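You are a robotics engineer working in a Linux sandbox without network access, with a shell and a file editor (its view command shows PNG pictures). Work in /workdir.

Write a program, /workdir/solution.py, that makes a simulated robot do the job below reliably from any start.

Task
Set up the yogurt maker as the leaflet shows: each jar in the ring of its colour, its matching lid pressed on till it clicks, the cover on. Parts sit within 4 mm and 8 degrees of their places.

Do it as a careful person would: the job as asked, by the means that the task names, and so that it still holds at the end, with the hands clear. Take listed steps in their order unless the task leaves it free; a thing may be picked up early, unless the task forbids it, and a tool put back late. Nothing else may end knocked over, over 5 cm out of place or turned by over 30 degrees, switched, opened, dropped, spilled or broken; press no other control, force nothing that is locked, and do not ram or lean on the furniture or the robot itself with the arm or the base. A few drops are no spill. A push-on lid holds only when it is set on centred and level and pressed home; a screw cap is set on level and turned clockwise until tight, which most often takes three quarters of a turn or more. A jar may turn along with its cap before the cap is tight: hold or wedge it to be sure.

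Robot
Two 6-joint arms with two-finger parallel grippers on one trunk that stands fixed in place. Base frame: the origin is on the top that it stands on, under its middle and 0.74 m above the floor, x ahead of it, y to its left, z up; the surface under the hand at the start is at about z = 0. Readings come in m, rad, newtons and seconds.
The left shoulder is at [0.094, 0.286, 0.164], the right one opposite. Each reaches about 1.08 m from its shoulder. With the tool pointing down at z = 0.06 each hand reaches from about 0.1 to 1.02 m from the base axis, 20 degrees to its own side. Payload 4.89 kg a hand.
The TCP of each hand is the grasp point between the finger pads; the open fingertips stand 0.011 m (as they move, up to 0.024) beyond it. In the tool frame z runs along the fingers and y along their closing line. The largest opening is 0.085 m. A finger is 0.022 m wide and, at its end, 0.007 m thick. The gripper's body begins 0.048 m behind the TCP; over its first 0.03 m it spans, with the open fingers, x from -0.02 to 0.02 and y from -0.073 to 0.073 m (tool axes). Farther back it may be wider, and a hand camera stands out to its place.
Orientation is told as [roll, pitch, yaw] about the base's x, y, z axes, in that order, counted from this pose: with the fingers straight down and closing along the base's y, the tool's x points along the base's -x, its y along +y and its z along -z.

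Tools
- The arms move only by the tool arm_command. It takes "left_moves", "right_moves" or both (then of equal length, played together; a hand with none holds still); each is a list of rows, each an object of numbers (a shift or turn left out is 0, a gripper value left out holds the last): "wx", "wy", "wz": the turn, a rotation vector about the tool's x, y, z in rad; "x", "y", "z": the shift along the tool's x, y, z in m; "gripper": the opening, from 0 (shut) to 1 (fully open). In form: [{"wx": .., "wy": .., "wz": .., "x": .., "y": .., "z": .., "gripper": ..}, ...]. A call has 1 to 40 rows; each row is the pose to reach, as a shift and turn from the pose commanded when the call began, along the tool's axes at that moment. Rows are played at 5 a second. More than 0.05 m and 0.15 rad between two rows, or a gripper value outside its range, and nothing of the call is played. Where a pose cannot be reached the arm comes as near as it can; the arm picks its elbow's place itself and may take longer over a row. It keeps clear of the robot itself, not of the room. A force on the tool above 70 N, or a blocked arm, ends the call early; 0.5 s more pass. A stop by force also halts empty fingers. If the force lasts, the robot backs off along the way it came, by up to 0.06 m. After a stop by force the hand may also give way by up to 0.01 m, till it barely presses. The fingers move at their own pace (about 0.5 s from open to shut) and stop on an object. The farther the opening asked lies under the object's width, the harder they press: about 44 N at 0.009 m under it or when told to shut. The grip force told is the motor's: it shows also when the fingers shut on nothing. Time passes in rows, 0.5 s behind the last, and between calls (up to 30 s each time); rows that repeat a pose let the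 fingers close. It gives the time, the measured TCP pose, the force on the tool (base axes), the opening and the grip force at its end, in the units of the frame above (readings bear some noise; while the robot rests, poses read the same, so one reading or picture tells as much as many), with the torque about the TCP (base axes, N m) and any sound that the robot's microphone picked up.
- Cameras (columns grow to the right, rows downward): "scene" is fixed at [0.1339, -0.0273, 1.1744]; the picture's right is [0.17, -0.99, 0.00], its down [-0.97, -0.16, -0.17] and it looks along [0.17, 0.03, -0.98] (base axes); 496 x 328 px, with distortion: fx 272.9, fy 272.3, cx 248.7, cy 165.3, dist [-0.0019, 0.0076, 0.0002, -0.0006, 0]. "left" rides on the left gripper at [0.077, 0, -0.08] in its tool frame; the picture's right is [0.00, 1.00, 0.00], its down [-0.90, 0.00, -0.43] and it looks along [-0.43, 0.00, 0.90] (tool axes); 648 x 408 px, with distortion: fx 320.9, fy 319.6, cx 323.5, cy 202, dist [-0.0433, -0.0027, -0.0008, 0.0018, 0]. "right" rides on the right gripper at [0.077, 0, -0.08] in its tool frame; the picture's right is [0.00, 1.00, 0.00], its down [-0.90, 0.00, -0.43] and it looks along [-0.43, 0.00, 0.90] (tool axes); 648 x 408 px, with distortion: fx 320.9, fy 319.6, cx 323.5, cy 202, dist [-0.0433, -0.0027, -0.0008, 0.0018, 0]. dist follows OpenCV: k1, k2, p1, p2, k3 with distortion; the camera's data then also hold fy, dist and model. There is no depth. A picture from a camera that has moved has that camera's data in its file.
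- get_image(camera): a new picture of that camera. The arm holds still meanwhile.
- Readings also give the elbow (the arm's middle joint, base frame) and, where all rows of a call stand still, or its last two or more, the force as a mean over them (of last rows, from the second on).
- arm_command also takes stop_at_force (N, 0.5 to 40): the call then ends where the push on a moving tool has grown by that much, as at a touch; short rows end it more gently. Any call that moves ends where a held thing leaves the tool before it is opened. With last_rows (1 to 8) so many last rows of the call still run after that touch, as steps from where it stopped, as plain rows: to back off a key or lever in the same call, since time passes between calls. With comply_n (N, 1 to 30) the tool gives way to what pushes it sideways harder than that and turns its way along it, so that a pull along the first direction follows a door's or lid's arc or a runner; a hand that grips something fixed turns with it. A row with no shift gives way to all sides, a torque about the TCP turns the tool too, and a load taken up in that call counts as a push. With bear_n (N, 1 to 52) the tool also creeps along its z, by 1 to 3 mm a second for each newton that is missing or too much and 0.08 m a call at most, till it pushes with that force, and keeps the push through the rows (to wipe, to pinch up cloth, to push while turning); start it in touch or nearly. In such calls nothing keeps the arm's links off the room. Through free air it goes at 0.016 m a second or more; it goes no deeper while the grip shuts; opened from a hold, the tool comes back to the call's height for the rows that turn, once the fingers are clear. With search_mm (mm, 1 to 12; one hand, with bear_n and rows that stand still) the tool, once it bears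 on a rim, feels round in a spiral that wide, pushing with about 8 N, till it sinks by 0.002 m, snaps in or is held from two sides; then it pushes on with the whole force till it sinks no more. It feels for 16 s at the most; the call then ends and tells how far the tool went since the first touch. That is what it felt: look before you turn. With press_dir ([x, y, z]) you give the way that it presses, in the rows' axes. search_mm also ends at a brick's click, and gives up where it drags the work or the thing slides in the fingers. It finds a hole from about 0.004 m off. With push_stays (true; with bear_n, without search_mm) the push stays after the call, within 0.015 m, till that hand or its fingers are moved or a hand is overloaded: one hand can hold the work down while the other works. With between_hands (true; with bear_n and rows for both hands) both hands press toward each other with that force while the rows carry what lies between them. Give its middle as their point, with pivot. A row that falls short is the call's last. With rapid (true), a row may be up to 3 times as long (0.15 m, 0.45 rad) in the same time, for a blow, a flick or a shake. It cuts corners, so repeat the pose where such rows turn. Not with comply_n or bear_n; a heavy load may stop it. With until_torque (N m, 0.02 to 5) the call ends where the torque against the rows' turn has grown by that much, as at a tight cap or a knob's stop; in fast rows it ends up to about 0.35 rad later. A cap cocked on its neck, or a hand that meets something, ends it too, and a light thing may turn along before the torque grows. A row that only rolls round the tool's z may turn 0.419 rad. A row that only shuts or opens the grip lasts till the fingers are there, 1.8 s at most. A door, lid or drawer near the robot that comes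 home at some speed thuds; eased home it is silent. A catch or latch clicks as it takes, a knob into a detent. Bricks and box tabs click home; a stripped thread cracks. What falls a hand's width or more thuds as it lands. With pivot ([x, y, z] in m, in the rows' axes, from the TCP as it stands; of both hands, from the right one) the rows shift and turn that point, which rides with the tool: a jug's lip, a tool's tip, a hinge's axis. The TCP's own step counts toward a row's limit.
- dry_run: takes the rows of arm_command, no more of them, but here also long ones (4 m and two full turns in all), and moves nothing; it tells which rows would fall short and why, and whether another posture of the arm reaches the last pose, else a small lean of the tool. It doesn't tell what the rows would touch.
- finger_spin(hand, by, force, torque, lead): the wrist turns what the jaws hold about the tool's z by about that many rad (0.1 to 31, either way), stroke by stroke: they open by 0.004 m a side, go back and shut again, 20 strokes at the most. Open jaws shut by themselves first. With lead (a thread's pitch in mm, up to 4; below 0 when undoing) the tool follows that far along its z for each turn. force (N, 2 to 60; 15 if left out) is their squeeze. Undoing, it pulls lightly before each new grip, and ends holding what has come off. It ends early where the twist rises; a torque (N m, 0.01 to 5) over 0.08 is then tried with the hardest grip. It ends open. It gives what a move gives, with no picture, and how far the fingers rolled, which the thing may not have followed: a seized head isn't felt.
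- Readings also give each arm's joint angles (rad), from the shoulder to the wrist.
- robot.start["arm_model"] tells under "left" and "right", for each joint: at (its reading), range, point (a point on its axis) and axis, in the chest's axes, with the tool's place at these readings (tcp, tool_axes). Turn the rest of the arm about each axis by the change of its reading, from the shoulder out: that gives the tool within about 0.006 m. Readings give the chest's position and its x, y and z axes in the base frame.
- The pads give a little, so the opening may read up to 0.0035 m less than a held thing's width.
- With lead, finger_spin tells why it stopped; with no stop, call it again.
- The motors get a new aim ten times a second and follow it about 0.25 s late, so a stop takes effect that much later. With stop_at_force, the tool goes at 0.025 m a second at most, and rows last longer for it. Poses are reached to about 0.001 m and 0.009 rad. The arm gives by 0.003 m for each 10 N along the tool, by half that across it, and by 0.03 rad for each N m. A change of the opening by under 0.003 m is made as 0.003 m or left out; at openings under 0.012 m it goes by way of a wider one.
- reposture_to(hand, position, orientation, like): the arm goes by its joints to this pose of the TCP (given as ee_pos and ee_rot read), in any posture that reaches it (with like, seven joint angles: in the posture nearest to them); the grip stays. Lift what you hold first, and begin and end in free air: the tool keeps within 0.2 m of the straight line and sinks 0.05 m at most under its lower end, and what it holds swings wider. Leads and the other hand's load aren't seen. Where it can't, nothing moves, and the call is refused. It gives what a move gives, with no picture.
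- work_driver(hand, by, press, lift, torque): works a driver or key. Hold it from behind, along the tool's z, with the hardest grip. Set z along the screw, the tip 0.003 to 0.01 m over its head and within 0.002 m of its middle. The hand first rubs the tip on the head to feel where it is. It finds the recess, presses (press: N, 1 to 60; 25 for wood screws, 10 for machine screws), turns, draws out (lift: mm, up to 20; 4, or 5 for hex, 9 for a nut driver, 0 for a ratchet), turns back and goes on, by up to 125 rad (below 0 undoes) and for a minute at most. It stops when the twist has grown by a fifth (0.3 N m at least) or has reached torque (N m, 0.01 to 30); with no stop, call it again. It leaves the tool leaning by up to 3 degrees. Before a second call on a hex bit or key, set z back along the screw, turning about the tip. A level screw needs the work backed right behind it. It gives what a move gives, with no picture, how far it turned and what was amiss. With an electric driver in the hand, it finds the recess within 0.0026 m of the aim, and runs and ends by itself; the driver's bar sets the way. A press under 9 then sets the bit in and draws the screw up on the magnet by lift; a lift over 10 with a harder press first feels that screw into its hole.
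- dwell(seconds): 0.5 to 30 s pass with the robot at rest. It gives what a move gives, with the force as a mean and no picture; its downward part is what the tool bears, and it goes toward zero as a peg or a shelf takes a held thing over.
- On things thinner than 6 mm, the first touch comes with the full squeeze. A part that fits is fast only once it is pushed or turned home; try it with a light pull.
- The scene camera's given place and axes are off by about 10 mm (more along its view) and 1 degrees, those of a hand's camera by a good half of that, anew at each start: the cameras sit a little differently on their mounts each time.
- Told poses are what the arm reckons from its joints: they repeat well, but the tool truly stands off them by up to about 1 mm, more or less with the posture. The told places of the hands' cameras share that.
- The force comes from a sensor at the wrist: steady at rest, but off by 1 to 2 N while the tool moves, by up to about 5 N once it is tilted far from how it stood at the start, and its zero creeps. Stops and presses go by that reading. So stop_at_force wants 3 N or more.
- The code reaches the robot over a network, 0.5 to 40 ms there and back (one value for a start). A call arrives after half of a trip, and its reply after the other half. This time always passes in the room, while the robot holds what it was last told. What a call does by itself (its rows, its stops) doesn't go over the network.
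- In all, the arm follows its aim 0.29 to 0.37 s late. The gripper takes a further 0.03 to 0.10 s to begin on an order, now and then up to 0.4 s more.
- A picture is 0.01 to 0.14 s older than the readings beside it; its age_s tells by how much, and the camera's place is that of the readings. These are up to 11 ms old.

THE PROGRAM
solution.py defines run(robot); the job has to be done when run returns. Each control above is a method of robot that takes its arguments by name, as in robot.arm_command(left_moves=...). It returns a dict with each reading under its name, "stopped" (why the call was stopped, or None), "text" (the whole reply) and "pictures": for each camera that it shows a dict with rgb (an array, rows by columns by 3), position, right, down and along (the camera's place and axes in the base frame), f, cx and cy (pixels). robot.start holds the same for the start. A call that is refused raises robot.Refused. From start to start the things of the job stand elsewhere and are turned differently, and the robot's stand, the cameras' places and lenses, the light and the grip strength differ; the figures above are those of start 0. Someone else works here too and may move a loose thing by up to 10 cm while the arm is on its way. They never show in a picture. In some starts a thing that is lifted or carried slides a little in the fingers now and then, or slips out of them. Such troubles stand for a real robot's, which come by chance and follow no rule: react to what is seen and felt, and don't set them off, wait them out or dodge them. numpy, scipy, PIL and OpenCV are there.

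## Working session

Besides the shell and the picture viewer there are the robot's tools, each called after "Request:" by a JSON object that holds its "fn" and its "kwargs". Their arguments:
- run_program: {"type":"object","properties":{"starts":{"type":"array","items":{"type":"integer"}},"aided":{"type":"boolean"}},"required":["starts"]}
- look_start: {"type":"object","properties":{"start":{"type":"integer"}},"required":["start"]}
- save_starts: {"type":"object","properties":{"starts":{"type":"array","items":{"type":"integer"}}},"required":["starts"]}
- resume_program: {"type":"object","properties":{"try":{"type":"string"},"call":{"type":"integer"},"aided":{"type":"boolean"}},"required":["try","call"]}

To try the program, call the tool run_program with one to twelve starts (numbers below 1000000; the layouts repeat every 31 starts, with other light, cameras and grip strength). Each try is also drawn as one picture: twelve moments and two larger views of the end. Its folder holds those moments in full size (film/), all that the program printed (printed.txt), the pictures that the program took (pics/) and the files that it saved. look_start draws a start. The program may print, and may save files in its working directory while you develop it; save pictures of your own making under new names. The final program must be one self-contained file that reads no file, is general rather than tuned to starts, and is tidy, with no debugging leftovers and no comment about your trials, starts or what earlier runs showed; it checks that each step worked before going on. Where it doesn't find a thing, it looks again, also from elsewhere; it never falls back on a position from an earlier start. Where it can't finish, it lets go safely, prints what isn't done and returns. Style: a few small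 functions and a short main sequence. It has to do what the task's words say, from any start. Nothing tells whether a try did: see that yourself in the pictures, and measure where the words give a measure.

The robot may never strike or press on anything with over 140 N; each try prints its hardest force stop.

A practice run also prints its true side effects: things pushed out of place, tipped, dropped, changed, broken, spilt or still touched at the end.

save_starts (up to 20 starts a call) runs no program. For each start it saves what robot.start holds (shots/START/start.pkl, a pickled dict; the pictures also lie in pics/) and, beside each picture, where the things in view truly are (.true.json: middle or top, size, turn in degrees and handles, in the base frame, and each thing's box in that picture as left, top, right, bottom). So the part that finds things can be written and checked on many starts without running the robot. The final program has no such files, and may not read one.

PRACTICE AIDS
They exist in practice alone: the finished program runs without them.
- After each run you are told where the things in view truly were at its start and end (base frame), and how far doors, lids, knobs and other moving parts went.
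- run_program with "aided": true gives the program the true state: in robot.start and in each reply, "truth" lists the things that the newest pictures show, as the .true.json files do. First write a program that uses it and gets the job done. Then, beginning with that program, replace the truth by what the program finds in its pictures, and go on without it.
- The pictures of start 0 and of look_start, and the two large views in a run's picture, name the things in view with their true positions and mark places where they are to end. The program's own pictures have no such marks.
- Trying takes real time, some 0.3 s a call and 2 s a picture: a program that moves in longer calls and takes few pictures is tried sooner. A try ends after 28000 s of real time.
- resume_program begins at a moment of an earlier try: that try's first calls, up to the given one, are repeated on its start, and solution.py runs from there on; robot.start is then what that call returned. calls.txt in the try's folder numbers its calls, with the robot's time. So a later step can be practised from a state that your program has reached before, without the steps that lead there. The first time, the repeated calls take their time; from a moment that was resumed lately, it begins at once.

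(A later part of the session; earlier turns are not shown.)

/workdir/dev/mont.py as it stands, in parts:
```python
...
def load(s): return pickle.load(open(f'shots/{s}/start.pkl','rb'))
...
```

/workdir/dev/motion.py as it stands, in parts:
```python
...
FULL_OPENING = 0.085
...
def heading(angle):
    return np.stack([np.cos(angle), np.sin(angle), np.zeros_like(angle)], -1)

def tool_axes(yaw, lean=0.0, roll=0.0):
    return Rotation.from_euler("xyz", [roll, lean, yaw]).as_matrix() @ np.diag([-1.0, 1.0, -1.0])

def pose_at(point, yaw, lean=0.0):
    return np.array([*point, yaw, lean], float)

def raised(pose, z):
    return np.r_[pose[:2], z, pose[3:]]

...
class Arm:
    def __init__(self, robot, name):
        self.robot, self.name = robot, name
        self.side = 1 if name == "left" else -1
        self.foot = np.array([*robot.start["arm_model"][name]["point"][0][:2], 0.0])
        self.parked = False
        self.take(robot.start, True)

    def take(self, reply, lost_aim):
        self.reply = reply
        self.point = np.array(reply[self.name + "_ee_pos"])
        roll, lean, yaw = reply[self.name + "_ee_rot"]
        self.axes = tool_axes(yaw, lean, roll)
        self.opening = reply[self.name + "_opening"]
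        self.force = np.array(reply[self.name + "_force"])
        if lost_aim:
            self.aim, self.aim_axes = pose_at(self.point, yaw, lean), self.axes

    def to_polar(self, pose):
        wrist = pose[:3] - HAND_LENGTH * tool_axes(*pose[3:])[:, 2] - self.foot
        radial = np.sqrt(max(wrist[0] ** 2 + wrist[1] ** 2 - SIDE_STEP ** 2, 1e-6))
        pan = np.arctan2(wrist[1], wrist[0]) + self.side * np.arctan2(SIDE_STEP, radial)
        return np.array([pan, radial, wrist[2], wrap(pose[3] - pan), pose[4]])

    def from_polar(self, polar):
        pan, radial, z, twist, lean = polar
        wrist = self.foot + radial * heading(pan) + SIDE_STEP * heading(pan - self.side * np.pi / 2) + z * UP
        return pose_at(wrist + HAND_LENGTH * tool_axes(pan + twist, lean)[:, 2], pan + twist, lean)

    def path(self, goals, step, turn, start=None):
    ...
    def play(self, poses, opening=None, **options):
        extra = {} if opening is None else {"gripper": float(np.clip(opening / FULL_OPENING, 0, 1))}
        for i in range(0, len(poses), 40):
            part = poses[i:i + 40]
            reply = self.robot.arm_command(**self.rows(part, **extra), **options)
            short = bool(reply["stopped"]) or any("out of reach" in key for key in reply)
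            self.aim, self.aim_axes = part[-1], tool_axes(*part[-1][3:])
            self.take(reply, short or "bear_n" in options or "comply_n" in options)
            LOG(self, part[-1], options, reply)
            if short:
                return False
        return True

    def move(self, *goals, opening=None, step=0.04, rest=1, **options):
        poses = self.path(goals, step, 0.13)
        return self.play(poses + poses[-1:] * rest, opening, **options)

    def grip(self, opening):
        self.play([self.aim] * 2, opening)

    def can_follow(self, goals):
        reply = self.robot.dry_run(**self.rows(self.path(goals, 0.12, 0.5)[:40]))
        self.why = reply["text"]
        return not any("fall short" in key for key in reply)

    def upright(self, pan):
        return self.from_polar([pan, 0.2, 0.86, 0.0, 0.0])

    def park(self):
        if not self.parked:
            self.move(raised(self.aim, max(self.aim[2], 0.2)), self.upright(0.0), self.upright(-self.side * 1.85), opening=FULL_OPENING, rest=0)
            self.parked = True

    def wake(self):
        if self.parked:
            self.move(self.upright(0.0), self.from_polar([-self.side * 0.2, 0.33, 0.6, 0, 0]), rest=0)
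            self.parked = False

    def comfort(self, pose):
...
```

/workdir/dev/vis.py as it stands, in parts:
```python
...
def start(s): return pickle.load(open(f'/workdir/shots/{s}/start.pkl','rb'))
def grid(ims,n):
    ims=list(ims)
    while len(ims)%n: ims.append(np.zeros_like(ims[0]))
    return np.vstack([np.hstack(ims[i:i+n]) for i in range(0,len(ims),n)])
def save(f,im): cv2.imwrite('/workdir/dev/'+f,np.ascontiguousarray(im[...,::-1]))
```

```bash
cd /workdir; sed -e 's/aim //; s/  */ /g' -e "s/'name': //g; s/'size': \[[^]]*\], //g" runs/006_start0/printed.txt | cut -c1-330 | sed -n '1,110p'
```

```text
6.1 r [-0.1239 -0.2647 0.618 1.85 0. ] err [ 0.1 -0. 0.3] F [ 0.5 0. -0.2] op 0.0853 0.1 
9.4 l [0.5 0.08 0.1 0. 0. ] err [ 0. 0.3 -0.5] F [ 0.4 0.5 -0.3] op 0.0853 0.0 
11.1 l [0.5 0.08 0.03 0. 0. ] err [ 0.3 0. -0.3] F [-0.1 0.5 0.4] op 0.0853 0.0 {'left_mean force': [0.48, 0.23, -0.08], 'right_mean force': [0.41, 0.09, -0.26]}
16.2 l [0.5 0.08 0. 0. 0. ] err [ 0.5 0.4 10.4] F [0.1 0.1 0.9] op 0.0853 0.0 {'stop_at_force': 4} {'stopped in row 22 (left hand)': "the force on the tool changed by as much as was asked; the commanded pose now lies on the row's line, as far along as the tool got"}
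17.7 l [0.5 0.08 0.03 0. 0. ] err [-0.6 -0.1 -0.2] F [ 0.1 -0.4 -0.3] op 0.066 0.1 {'left_mean force': [-0.02, -0.22, -0.29], 'right_mean force': [0.5, 0.1, -0.23]}
21.6 l [0.5 0.08 0. 0. 0. ] err [-0.5 -0.3 16.7] F [ 0. -0.2 0.6] op 0.0663 0.5 {'stop_at_force': 4} {'stopped in row 17 (left hand)': "the force on the tool changed by as much as was asked; the commanded pose now lies on the row's line, as far along as the tool got"}
23.1 l [0.5 0.08 0.03 0. 0. ] err [ 0.3 -0.2 -0.1] F [ 0.4 0. -0.1] op 0.0539 0.0 {'left_mean force': [0.08, 0.04, -0.13], 'right_mean force': [0.46, 0.09, -0.2]}
26.3 l [0.5 0.08 0. 0. 0. ] err [ 0.4 0. 19.7] F [0. 0. 0.9] op 0.0539 0.1 {'stop_at_force': 4} {'stopped in row 13 (left hand)': "the force on the tool changed by as much as was asked; the commanded pose now lies on the row's line, as far along as the tool got"}
27.8 l [0.5 0.08 0.03 0. 0. ] err [-0. -0.1 -0.3] F [ 0.1 0.4 -0.6] op 0.0239 0.0 {'left_mean force': [-0.06, 0.31, -0.42], 'right_mean force': [0.45, 0.07, -0.13]}
30.2 l [0.5 0.08 0. 0. 0. ] err [-0.2 0. 23.4] F [0.7 0. 1. ] op 0.0239 0.2 {'stop_at_force': 4} {'stopped in row 10 (left hand)': "the force on the tool changed by as much as was asked; the commanded pose now lies on the row's line, as far along as the tool got"}
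31.7 l [0.5 0.08 0.03 0. 0. ] err [-0.3 0.1 -0.5] F [ 0.4 0. -0.1] op 0.0 35.6 {'left_mean force': [0.29, -0.03, 0.01], 'right_mean force': [0.46, 0.04, -0.1]}
34.2 l [0.5 0.08 0. 0. 0. ] err [-0.5 0. 23.4] F [0.5 0. 1. ] op 0.0 35.3 {'stop_at_force': 4} {'stopped in row 10 (left hand)': "the force on the tool changed by as much as was asked; the commanded pose now lies on the row's line, as far along as the tool got"}
36.1 l [0.5 0.08 0.2 0. 0. ] err [-0.1 -0.2 0.1] F [ 0.3 0.3 -0.9] op 0.0605 0.0 
40.4 l [ 0.475 0.2641 0.078 -1.5708 0. ] err [-0. -0.3 -0.2] F [-0.1 0.2 0.4] op 0.0605 0.1 
41.7 l [ 0.475 0.2641 0.078 -1.5708 0. ] err [-0. -0.2 -0.1] F [-0.2 0. 0.5] op 0.0236 43.3 {'left_mean force': [-0.17, 0.19, 1.14], 'right_mean force': [0.5, 0.07, -0.07]}
43.3 l [ 0.475 0.2641 0.17 -1.5708 0. ] err [ 0.1 -0.1 0.1] F [ 0.1 -0.1 -0.9] op 0.0236 44.0 
49.4 l [0.328 0.01 0.135 1.5708 0. ] err [ 0.2 -0.1 -0.6] F [0.3 0.4 0.6] op 0.0236 43.3 
53.7 l [0.328 0.01 0.1 1.5708 0. ] err [0.1 0.1 4. ] F [0.4 0.3 0.5] op 0.0236 43.7 {'stop_at_force': 6} {'stopped in row 19 (left hand)': "the force on the tool changed by as much as was asked; the commanded pose now lies on the row's line, as far along as the tool got"}
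{'jar carrier', 'centre': [0.322, 0.01, 0.065], 'yaw': -91.0, 'tilt': 0, 'foot_top_z': [0.026, 0.104]}
55.1 l [0.3281 0.0101 0.104 1.571 0.003 ] err [ 0.1 -0.1 0. ] F [0.5 0.5 0.6] op 0.0499 0.1 {'left_mean force': [0.23, 0.32, 0.55], 'right_mean force': [0.5, -0.01, -0.05]}
56.4 l [0.328 0.01 0.17 1.5708 0. ] err [-0.2 0.3 0.1] F [ 0. -0.2 -0.5] op 0.0499 0.0 
red every row is in reach
60.3 l [ 0.331 0.215 0.1 -0. 0. ] err [-0.3 0.4 -0.2] F [-0.5 0.2 0.8] op 0.0853 0.0 
61.6 l [ 0.331 0.215 0.05 -0. 0. ] err [-0.3 0.4 -0.3] F [-0.1 -0.3 0.2] op 0.0679 0.0 
63.0 l [ 0.331 0.215 0.05 -0. 0. ] err [-0.5 0.4 -0.2] F [-0.3 0.2 0.8] op 0.0512 42.9 {'left_mean force': [-0.23, 0.06, 0.8], 'right_mean force': [0.49, -0.09, -0.1]}
64.7 l [ 0.331 0.215 0.17 -0. 0. ] err [-0.1 0.1 0.4] F [ 0.3 -0.1 -2.2] op 0.0512 43.6 
67.4 l [ 0.265 0.0111 0.125 -0.0175 0. ] err [-0.4 0.1 0.4] F [ 0.3 0. -1.4] op 0.0512 42.8 
68.5 l [ 0.265 0.0111 0.098 -0.0175 0. ] err [-0.2 0.1 0. ] F [ 0.2 0.2 -1. ] op 0.0512 43.2 
71.8 l [ 0.265 0.0111 0.072 -0.0175 0. ] err [-0.3 0.1 7. ] F [ 0.3 0.4 -1.6] op 0.0512 43.7 {'stop_at_force': 6} {'stopped in row 14 (left hand)': "the force on the tool changed by as much as was asked; the commanded pose now lies on the row's line, as far along as the tool got"}
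[0.2650096 0.0110995 0.029 ] {'strawberry yogurt jar', 'centre': [0.265, 0.011, 0.06], 'yaw': -102.0, 'tilt': 1, 'foot_top_z': [0.026, 0.093]}
72.9 l [ 0.2647 0.0112 0.079 -0.019 0.002 ] err [ 0.1 -0.2 0.1] F [0.1 0.3 0.7] op 0.0645 0.1 
74.4 l [ 0.2647 0.0112 0.17 -0.019 0.002 ] err [ 0. 0.1 -0.2] F [ 0.3 0.1 -0.4] op 0.0645 0.0 
purple every row is in reach
78.8 l [0.338 0.438 0.1 0. 0. ] err [-0.4 -0.4 1.1] F [0.3 0.1 0.5] op 0.0853 0.1 
80.1 l [0.338 0.438 0.05 0. 0. ] err [-0.1 0. 0.8] F [0.3 0.3 0.7] op 0.0685 0.1 
82.3 l [0.338 0.438 0.05 0. 0. ] err [-0.1 -0.1 0.9] F [0.4 0.2 0.8] op 0.0515 43.6 {'left_mean force': [0.35, -0.04, 1.05], 'right_mean force': [0.42, -0.11, -0.09]}
83.9 l [0.338 0.438 0.17 0. 0. ] err [-0.6 -0.3 0.7] F [ 0. -0.2 -0.4] op 0.0 34.6 {'stopped in row 5 (left hand)': 'the held thing left the tool; the commanded pose is now the measured one'}
88.8 l [ 0.3072 -0.0505 0.125 1.2392 0. ] err [-0.6 -0.3 -0.5] F [-0.3 -0.1 0.2] op 0.0 34.9 
90.0 l [ 0.3072 -0.0505 0.098 1.2392 0. ] err [-0.5 -0.2 -0.6] F [-0.1 0.2 0.7] op 0.0 35.1 
93.7 l [ 0.3072 -0.0505 0.072 1.2392 0. ] err [-0.4 -0.1 -0.4] F [0.2 0.1 0.6] op 0.0 35.1 {'stop_at_force': 6} 
[ 0.30748921 -0.04956767 0.029 ] {'blueberry yogurt jar', 'centre': [0.414, 0.451, 0.025], 'yaw': 74.0, 'tilt': 92, 'foot_top_z': [-0.008, 0.059]}
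95.2 l [ 0.3072 -0.0505 0.072 1.2392 0. ] err [-0.4 -0.1 -0.3] F [0. 0. 0.4] op 0.0645 0.0 {'left_mean force': [0.07, 0.08, 0.56], 'right_mean force': [0.41, -0.09, -0.1]}
96.7 l [ 0.3072 -0.0505 0.17 1.2392 0. ] err [-0.5 -0.2 -0.5] F [-0.1 0.3 -0.6] op 0.0645 0.1 
103.8 l [-0.1239 0.2647 0.618 -1.85 0. ] err [-0.2 0.3 -0.5] F [ 0.2 -0.1 0.2] op 0.0853 0.1 
109.1 r [ 0.3568 -0.2231 0.358 0.2 0. ] err [ 0.1 -0.8 -0.8] F [ 0.2 -0.2 0. ] op 0.0853 0.1 
yellow every row is in reach
114.8 r [0.201 0.362 0.1 1.57 0. ] err [-1.2 -0.4 -1.3] F [ 0.9 -0.2 -0.1] op 0.0853 0.0 
116.2 r [0.201 0.362 0.05 1.57 0. ] err [-1.3 -0.1 -0.8] F [0.2 0.2 0. ] op 0.0679 0.1 
117.7 r [0.201 0.362 0.05 1.57 0. ] err [-1.3 -0.1 -0.7] F [0.2 0.1 0.1] op 0.0 35.2 {'left_mean force': [0.23, -0.24, 0.1], 'right_mean force': [0.24, 0.11, 0.0]}
119.4 r [0.201 0.362 0.17 1.57 0. ] err [-1.4 -0.2 -0.5] F [ 0.7 0. -0.7] op 0.0 35.3 
124.3 r [ 0.3799 -0.0291 0.125 -0.6458 0. ] err [-1.7 -0.5 -1.1] F [ 0.3 -0.1 0.4] op 0.0 35.3 
125.5 r [ 0.3799 -0.0291 0.098 -0.6458 0. ] err [-1.3 -0.3 -1.3] F [0.3 0. 0.2] op 0.0 35.4 
129.2 r [ 0.3799 -0.0291 0.072 -0.6458 0. ] err [-1.1 -0.1 -1.1] F [0.2 0. 0.3] op 0.0 35.7 {'stop_at_force': 6} 
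[ 0.37831404 -0.02791435 0.029 ] {'lemon yogurt jar', 'centre': [0.273, 0.384, 0.033], 'yaw': -81.0, 'tilt': 0, 'foot_top_z': [0.0, 0.066]}
130.7 r [ 0.3799 -0.0291 0.072 -0.6458 0. ] err [-1. -0.1 -1.1] F [0.3 0.3 0.2] op 0.0645 0.1 {'left_mean force': [0.22, -0.28, 0.11], 'right_mean force': [0.27, -0.03, 0.29]}
132.2 r [ 0.3799 -0.0291 0.17 -0.6458 0. ] err [-1.4 -0.4 -1.2] F [ 0.9 -0.1 -0.6] op 0.0645 0.1 
138.9 r [-0.1239 -0.2647 0.618 1.85 0. ] err [ 0.1 -0.5 -0.2] F [ 0.8 0.1 -0.2] op 0.0853 0.1 
144.2 l [ 0.3568 0.2231 0.358 -0.2 0. ] err [-0.1 -0.1 0. ] F [0. 0. 0.6] op 0.0853 0.0 
green every row is in reach
147.7 l [ 0.094 0.175 0.1 -1.57 0. ] err [-0.6 0.5 -0.5] F [ 0.2 -0.7 0.7] op 0.0853 0.1 
149.1 l [ 0.094 0.175 0.05 -1.57 0. ] err [-0.2 0.2 0. ] F [ 0. -0.1 0.1] op 0.0685 0.0 
150.4 l [ 0.094 0.175 0.05 -1.57 0. ] err [-0.3 0.3 0.2] F [ 0.5 -0.3 0.5] op 0.0521 43.7 {'left_mean force': [-0.02, 0.05, 0.78], 'right_mean force': [0.55, 0.07, 0.1]}
152.1 l [ 0.094 0.175 0.17 -1.57 0. ] err [-0.3 -0. -0.3] F [ 0.2 0. -2.3] op 0.0521 42.9 
156.8 l [0.3821 0.0479 0.125 0.6109 0. ] err [ 0.1 -0.4 -0.1] F [-0.1 0.2 -1.6] op 0.0521 43.2 
157.9 l [0.3821 0.0479 0.098 0.6109 0. ] err [ 0.2 -0.6 -0.5] F [ 0.2 -0.2 -1.3] op 0.0521 43.3 
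160.2 l [0.3821 0.0479 0.072 0.6109 0. ] err [-0.8 -0.6 15.7] F [ 0.4 -0.1 -1.6] op 0.0521 43.6 {'stop_at_force': 6} {'stopped in row 9 (left hand)': "the force on the tool changed by as much as was asked; the commanded pose now lies on the row's line, as far along as the tool got"}
163.4 l [ 0.3813 0.0473 0.0877 0.609 -0.003 ] err [ -0.9 -1.1 -11.9] F [ 0. 0.3 -1.6] op 0.0521 43.3 {'bear_n': 10, 'search_mm': 5} {'left_mean force': [-2.22, -0.04, 4.49], 'right_mean force': [0.58, 0.05, 0.11], 'the left tool went since the first touch': [-0.0012, -0.0007, -0.0116], 'stopped in row 3 (left hand)': 'it sank an
0]]
stopped in row 3 (left hand): it sank and bears again, or is held from two sides; the commanded pose is now the measured one
[0.37960658 0.04613532 0.029 ] {'kiwi yogurt jar', 'centre': [0.381, 0.046, 0.059], 'yaw': -52.0, 'tilt': 0, 'foot_top_z': [0.026, 0.092]}
164.5 l [ 0.3804 0.0462 0.0758 0.618 -0.002 ] err [ 0. -0.1 0. ] F [-0.2 0. 0.4] op 0.0639 0.1 
166.0 l [ 0.3804 0.0462 0.17 0.618 -0.002 ] err [-0.2 0.3 0.3] F [ 0.6 0. -0.7] op 0.0639 0.1 
orange every row is in reach
170.8 l [ 0.147 0.046 0.1 -1.57 0. ] err [-0.4 -0. -0.1] F [0.1 0.6 0.6] op 0.0849 0.1 
172.1 l [ 0.147 0.046 0.05 -1.57 0. ] err [-0.2 -0.3 0. ] F [0.1 0. 0.4] op 0.0679 0.1 
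173.6 l [ 0.147 0.046 0.05 -1.57 0. ] err [-0.3 -0.2 0.3] F [-0.2 0. 0.7] op 0.0515 43.3 {'left_mean force': [-0.3, 0.28, 1.23], 'right_mean force': [0.57, 0.08, 0.06]}
175.3 l [ 0.147 0.046 0.17 -1.57 0. ] err [-0.1 0.3 -0. ] F [ 0.1 -0.1 -2. ] op 0.0515 43.5 
177.6 l [ 0.3096 0.0702 0.125 -1.2741 0. ] err [0.2 0.2 0. ] F [-0.4 0.3 -1.3] op 0.0515 43.6 
178.8 l [ 0.3096 0.0702 0.098 -1.2741 0. ] err [ 0.1 0.1 -0.1] F [ 0.2 0. -1.6] op 0.0515 43.6 
182.2 l [ 0.3096 0.0702 0.072 -1.2741 0. ] err [0.1 0.2 4.1] F [-0.1 0.3 -1.6] op 0.0515 43.8 {'stop_at_force': 6} {'stopped in row 15 (left hand)': "the force on the tool changed by as much as was asked; the commanded pose now lies on the row's line, as far along as the tool got"}
[0.30958058 0.0702472 0.029 ] {'peach yogurt jar', 'centre': [0.31, 0.07, 0.059], 'yaw': -105.0, 'tilt': 0, 'foot_top_z': [0.026, 0.092]}
183.6 l [ 0.3097 0.0704 0.0761 -1.274 -0.004 ] err [0. 0. 0.1] F [-0.3 0.1 0.3] op 0.0635 0.0 {'left_mean force': [-0.22, 0.19, -0.15], 'right_mean force': [0.53, 0.07, 0.04]}
185.1 l [ 0.3097 0.0704 0.17 -1.274 -0.004 ] err [-0.2 -0.2 0.5] F [ 0.2 -0.2 0.1] op 0.0635 0.1 
191.8 l [-0.1239 0.2647 0.618 -1.85 0. ] err [ 0.1 -0.1 -0.1] F [ 0.1 -0.2 0.1] op 0.0853 0.1 
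197.1 r [ 0.3568 -0.2231 0.358 0.2 0. ] err [-0.6 -1.1 -2.6] F [ 0.3 -0.4 -0.2] op 0.0853 0.0 
red every row is in reach
199.8 r [ 0.274 -0.151 0.07 0.5 0. ] err [-1.9 -1.2 -2.2] F [0.2 0.4 0.1] op 0.0853 0.0 
201.2 r [ 0.274 -0.151 0.022 0.5 0. ] err [-3.2 -1.9 -2. ] F [ 0.4 -0.1 0.2] op 0.0685 0.1 
203.1 r [ 0.274 -0.151 0.022 0.5 0. ] err [-2.8 -1.8 -1.3] F [-0.5 -0.1 2.5] op 0.0536 43.8 {'left_mean force': [0.37, -0.37, 0.22], 'right_mean force': [-0.39, -0.26, 2.34]}
204.9 r [ 0.274 -0.151 0.15 0.5 0. ] err [-1.5 -1.6 -1.9] F [ 0.5 0. -0.4] op 0.0536 43.3 
207.0 r [ 0.265 0.0111 0.135 -0.0175 0. ] err [-1.9 -1.1 -2.6] F [0.8 0. 0.1] op 0.0536 43.3 
208.1 r [ 0.265 0.0111 0.118 -0.0175 0. ] err [-1.9 -1.4 -2.6] F [ 0.8 -0.1 -0.4] op 0.0536 43.2 
211.7 r [ 0.265 0.0111 0.098 -0.0175 0. ] err [-2. -1.1 5.8] F [ 0.2 -0.1 0.6] op 0.0536 43.5 {'stop_at_force': 4} {'stopped in row 16 (right hand)': "the force on the tool changed by as much as was asked; the commanded pose now lies on the row's line, as far along as the tool got"}
212.8 r [ 0.263 0.01 0.1028 -0.018 0.005 ] err [0. 0.1 0.9] F [ 0.1 -0.5 2.5] op 0.0536 42.9 
213.9 r [ 0.263 0.01 0.1018 -0.018 0.005 ] err [0.1 0. 1.9] F [-0.4 -0.8 5.4] op 0.0536 43.9 
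215.0 r [ 0.263 0.01 0.1008 -0.018 0.005 ] err [ 0.3 -0.1 2.8] F [-1.3 0.9 7.6] op 0.0536 43.5 
216.1 r [ 0.263 0.01 0.0998 -0.018 0.005 ] err [0.4 0.2 3.7] F [-1.1 -0.9 10.2] op 0.0536 43.9 
217.2 r [ 0.263 0.01 0.0988 -0.018 0.005 ] err [0.2 0. 4.7] F [ 0.1 0.1 12.4] op 0.0536 43.6 
218.3 r [ 0.263 0.01 0.0978 -0.018 0.005 ] err [0.4 0.5 5.6] F [-1.8 -1.7 15.3] op 0.0536 43.8 
219.4 r [ 0.263 0.01 0.0968 -0.018 0.005 ] err [0.1 0.5 5.5] F [-1.6 -0.1 15.6] op 0.0536 43.6 {'heard': 'snap'}
220.5 r [ 0.263 0.01 0.0958 -0.018 0.005 ] err [0.2 0.5 6.5] F [-3.6 -0.4 18.2] op 0.0536 44.3 
221.6 r [ 0.263 0.01 0.0948 -0.018 0.005 ] err [0.3 0.5 7.5] F [-4. -0.8 21. ] op 0.0536 43.8 
222.7 r [ 0.263 0.01 0.0938 -0.018 0.005 ] err [0.4 0.6 8.5] F [-4.7 -1.6 23.5] op 0.0536 44.3 
223.8 r [ 0.263 0.01 0.0928 -0.018 0.005 ] err [0.5 0.6 9.5] F [-5. -2. 26.] op 0.0536 43.8 
224.9 r [ 0.263 0.01 0.0918 -0.018 0.005 ] err [ 0.4 0.6 10.4] F [-2.7 -2. 28. ] op 0.0536 44.0 
226.0 r [ 0.263 0.01 0.0908 -0.018 0.005 ] err [ 0.5 0.7 11.4] F [-2.9 -2.5 30.5] op 0.0536 43.7 
227.1 r [ 0.263 0.01 0.0898 -0.018 0.005 ] err [ 0.5 0.8 12.4] F [-3.4 -3.3 33. ] op 0.0536 44.2 
228.2 r [ 0.263 0.01 0.0888 -0.018 0.005 ] err [ 0.6 0.9 13.2] F [-4.3 -3.9 35. ] op 0.0536 43.4 
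229.3 r [ 0.263 0.01 0.0878 -0.018 0.005 ] err [ 0.5 1. 14.3] F [-3.9 -3.6 35.1] op 0.0536 44.0 
[0.2650096 0.0110995 0.029 ] {'red jar lid', 'centre': [0.267, 0.011, 0.089], 'yaw': 176.0, 'tilt': 0, 'foot_top_z': [0.082, 0.096]} {'strawberry yogurt jar', 'centre': [0.266, 0.011, 0.059], 'yaw': -102.0, 'tilt': 0, 'foot_top_z': [0.026, 0.092]}
```

```bash
cd /workdir; sed -e 's/aim //; s/  */ /g' -e "s/'name': //g; s/'size': \[[^]]*\], //g; s/the force on the tool changed.*got/TOUCH/; s/{'left_mean force[^}]*}//" runs/006_start0/printed.txt | cut -c1-250 | sed -n '111,$p' | grep -E "heard|stopped|lid|cover|reach|short" | cut -c1-260; cd dev; python3 - <<'E'
from vis import *
L=pickle.load(open('../runs/006_start0/log.pkl','rb'))
print([(i,l['tag']) for i,l in enumerate(L)])
save('a.png',grid([L[i]['pic']['rgb'][::-1,::-1] for i in (2,4,21,22,25,27,29,31,32)],3))
E
```

```text
{'red jar lid', 'centre': [0.266, 0.01, 0.089], 'yaw': 176.0, 'tilt': 0, 'foot_top_z': [0.082, 0.096]}
purple every row is in reach
[ 0.30748921 -0.04956767 0.029 ] {'purple jar lid', 'centre': [0.308, -0.049, 0.067], 'yaw': -112.0, 'tilt': 0, 'foot_top_z': [0.06, 0.074]} {'blueberry yogurt jar', 'centre': [0.414, 0.451, 0.025], 'yaw': 74.0, 'tilt': 92, 'foot_top_z': [-0.008, 0.0
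{'purple jar lid', 'centre': [0.309, -0.05, 0.042], 'yaw': -113.0, 'tilt': 10, 'foot_top_z': [0.031, 0.054]}
yellow every row is in reach
[ 0.37831404 -0.02791435 0.029 ] {'yellow jar lid', 'centre': [0.381, -0.029, 0.068], 'yaw': 104.0, 'tilt': 0, 'foot_top_z': [0.06, 0.075]} {'lemon yogurt jar', 'centre': [0.273, 0.384, 0.033], 'yaw': -81.0, 'tilt': 0, 'foot_top_z': [0.0, 0.066]}
{'yellow jar lid', 'centre': [0.379, -0.028, 0.043], 'yaw': 100.0, 'tilt': 23, 'foot_top_z': [0.022, 0.063]}
green every row is in reach
357.8 r [0.3821 0.0479 0.098 0.6109 0. ] err [-0.3 -0.1 13.1] F [ 0.5 -0.3 -0.6] op 0.0527 41.2 {'stop_at_force': 4} {'stopped in row 10 (right hand)': "TOUCH"}
374.3 r [ 0.3818 0.0478 0.0961 0.611 -0.004 ] err [ 0. -0.2 7.4] F [-3.5 -4.4 17.7] op 0.0527 41.7 {'heard': 'snap'}
[0.37960658 0.04613532 0.029 ] {'green jar lid', 'centre': [0.381, 0.047, 0.089], 'yaw': 25.0, 'tilt': 0, 'foot_top_z': [0.082, 0.096]} {'kiwi yogurt jar', 'centre': [0.381, 0.047, 0.059], 'yaw': -53.0, 'tilt': 0, 'foot_top_z': [0.026, 0.092]}
{'green jar lid', 'centre': [0.381, 0.047, 0.089], 'yaw': 25.0, 'tilt': 0, 'foot_top_z': [0.082, 0.096]}
orange every row is in reach
398.0 r [ 0.3096 0.0702 0.098 -1.2741 0. ] err [0.5 0.2 8.5] F [ 0.2 -0.9 0.9] op 0.0536 43.4 {'stop_at_force': 4} {'stopped in row 16 (right hand)': "TOUCH"}
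410.1 r [ 3.101e-01 7.040e-02 9.550e-02 -1.276e+00 -1.000e-03] err [ 0.5 0.2 10. ] F [-1.3 -2.7 21.1] op 0.0536 43.9 {'heard': 'snap'}
[0.30958058 0.0702472 0.029 ] {'orange jar lid', 'centre': [0.311, 0.071, 0.089], 'yaw': 84.0, 'tilt': 0, 'foot_top_z': [0.082, 0.096]} {'peach yogurt jar', 'centre': [0.311, 0.071, 0.059], 'yaw': -105.0, 'tilt': 0, 'foot_top_z': [0.026, 0.092]}
{'orange jar lid', 'centre': [0.31, 0.07, 0.089], 'yaw': 84.0, 'tilt': 0, 'foot_top_z': [0.082, 0.096]}
434.3 r [0.328 0.01 0.138 0. 0. ] err [0.5 0.3 3.7] F [ 0.2 -0.7 1.6] op 0.0316 44.0 {'stop_at_force': 6} {'stopped in row 11 (right hand)': "TOUCH"}
[(0, 'carrier held table'), (1, 'carrier held'), (2, 'carrier over'), (3, 'carrier in'), (4, 'carrier done'), (5, 'jar hover'), (6, 'jar held table'), (7, 'jar over'), (8, 'jar in'), (9, 'jar done'), (10, 'jar hover'), (11, 'jar held table'), (12, 'jar over'), (13, 'jar in'), (14, 'jar done'), (15, 'jar hover'), (16, 'jar held table'), (17, 'jar over'), (18, 'jar in'), (19, 'jar done'), (20, 'jar hover'), (21, 'jar held table'), (22, 'jar over'), (23, 'jar in'), (24, 'jar done'), (25, 'jar hover'), (26, 'jar held table'), (27, 'jar over'), (28, 'jar in'), (29, 'jar done'), (30, 'lid hover'), (31, 'lid held table'), (32, 'lid over'), (33, 'lid in'), (34, 'lid done'), (35, 'lid hover'), (36, 'lid held table'), (37, 'lid over'), (38, 'lid in'), (39, 'lid done'), (40, 'lid hover'), (41, 'lid held table'), (42, 'lid over'), (43, 'lid in'), (44, 'lid done'), (45, 'lid hover'), (46, 'lid held table'), (47, 'lid over'), (48, 'lid in'), (49, 'lid done'), (50, 'lid hover'), (51, 'lid held table'), (52, 'lid over'), (53, 'lid in'), (54, 'lid done'), (55, 'cover hover'), (56, 'cover held table'), (57, 'cover over'), (58, 'cover in'), (59, 'cover done')]
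```

View /workdir/dev/a.png

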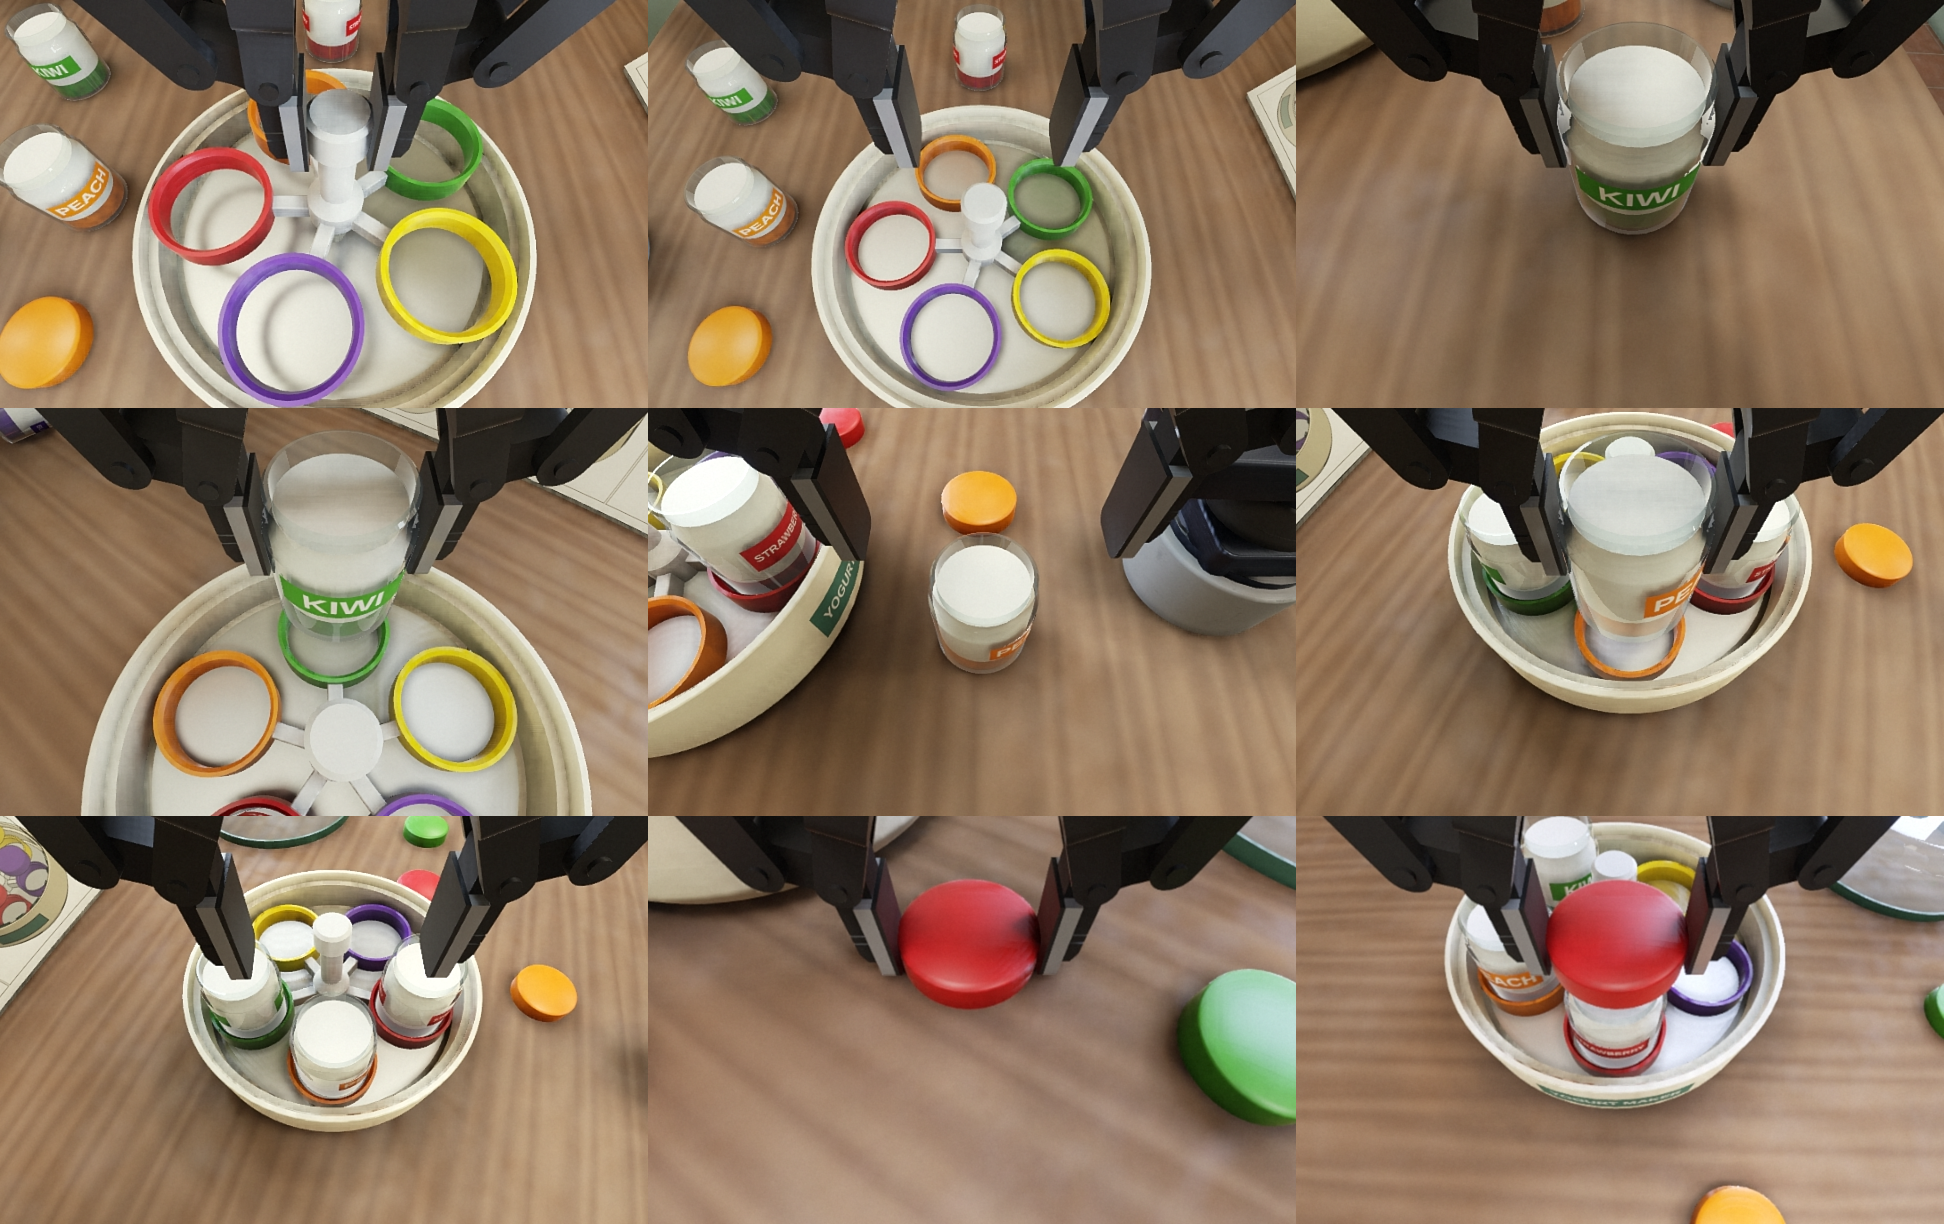

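```bash
cd /workdir; python3 - <<'E'
s=open('dev/motion.py').read()
s=s.replace("self.take(robot.start, True)","self.take(robot.start)").replace("def take(self, reply, lost_aim):","def take(self, reply):")
s=s.replace("        if lost_aim:\n            self.aim, self.aim_axes = pose_at(self.point, yaw, lean), self.axes\n","        self.aim, self.aim_axes = pose_at(self.point, yaw, lean), self.axes\n")
s=s.replace("            self.aim, self.aim_axes = part[-1], tool_axes(*part[-1][3:])\n","").replace('self.take(reply, short or "bear_n" in options or "comply_n" in options)','self.take(reply)')
s=s.replace("    def grip(","    def travel(self, *goals, opening=None):\n        poses = self.path(goals, 0.08, 0.3)\n        return self.play(poses + poses[-1:], opening, rapid=True)\n\n    def grip(")
s=s.replace("self.move(raised(self.aim, max(self.aim[2], 0.2)), self.upright(0.0), self.upright(-self.side * 1.85), opening=FULL_OPENING, rest=0)","self.travel(raised(self.aim, max(self.aim[2], 0.2)), self.upright(0.0), self.upright(-self.side * 1.85), opening=FULL_OPENING)")
s=s.replace("self.move(self.upright(0.0), self.from_polar([-self.side * 0.2, 0.33, 0.6, 0, 0]), rest=0)","self.travel(self.upright(0.0), self.from_polar([-self.side * 0.2, 0.33, 0.6, 0, 0]))")
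open('dev/motion.py','w').write(s)
E
cat > dev/exp2.py <<'E'
def run(robot):
    L,R=Arm(robot,'left'),Arm(robot,'right')
    T={t['name']:t for t in robot.start['truth']}
    log=[]
    def pic(a,tag):
        r=robot.get_image(camera=a.name)
        log.append(dict(tag=tag,arm=a.name,pic=r['pictures'][a.name],point=a.point,axes=a.axes,opening=a.opening,truth=r.get('truth')))
        T.update({t['name']:t for t in r['truth']})
    def use(a):
        (R if a is L else L).park(); a.wake(); return a
    try:
        for a in (R,L):
            use(a); s=a.side
            for x,y,z,yaw,lean in ((0.38,0.4*s,0.42,0,0.3),(0.33,-0.27*s,0.32,0,0.4),(0.33,0.05*s,0.4,0,0.35)):
                a.travel(pose_at([x,y,z],yaw,lean)); pic(a,'survey')
            b=np.array(T['yogurt maker base']['centre'])
            for k,yaw in enumerate(np.array([-2.356,-0.785,0.785,2.356])*s):
                side=0.05*(-1)**k
                p=b-0.11*heading(yaw)+side*heading(yaw+np.pi/2)
                g=pose_at([p[0],p[1],0.18],yaw)
                print('comfort',a.comfort(g),a.to_polar(g))
                if a.comfort(g)<0 or not a.can_follow([g]): print(getattr(a,'why','')); continue
                a.travel(g); pic(a,'calib')
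    finally:
        pickle.dump(dict(log=log,truth=T),open('log.pkl','wb'))
        print('done')
E
cat dev/motion.py dev/exp2.py > solution.py
```

```text
(no output)
```

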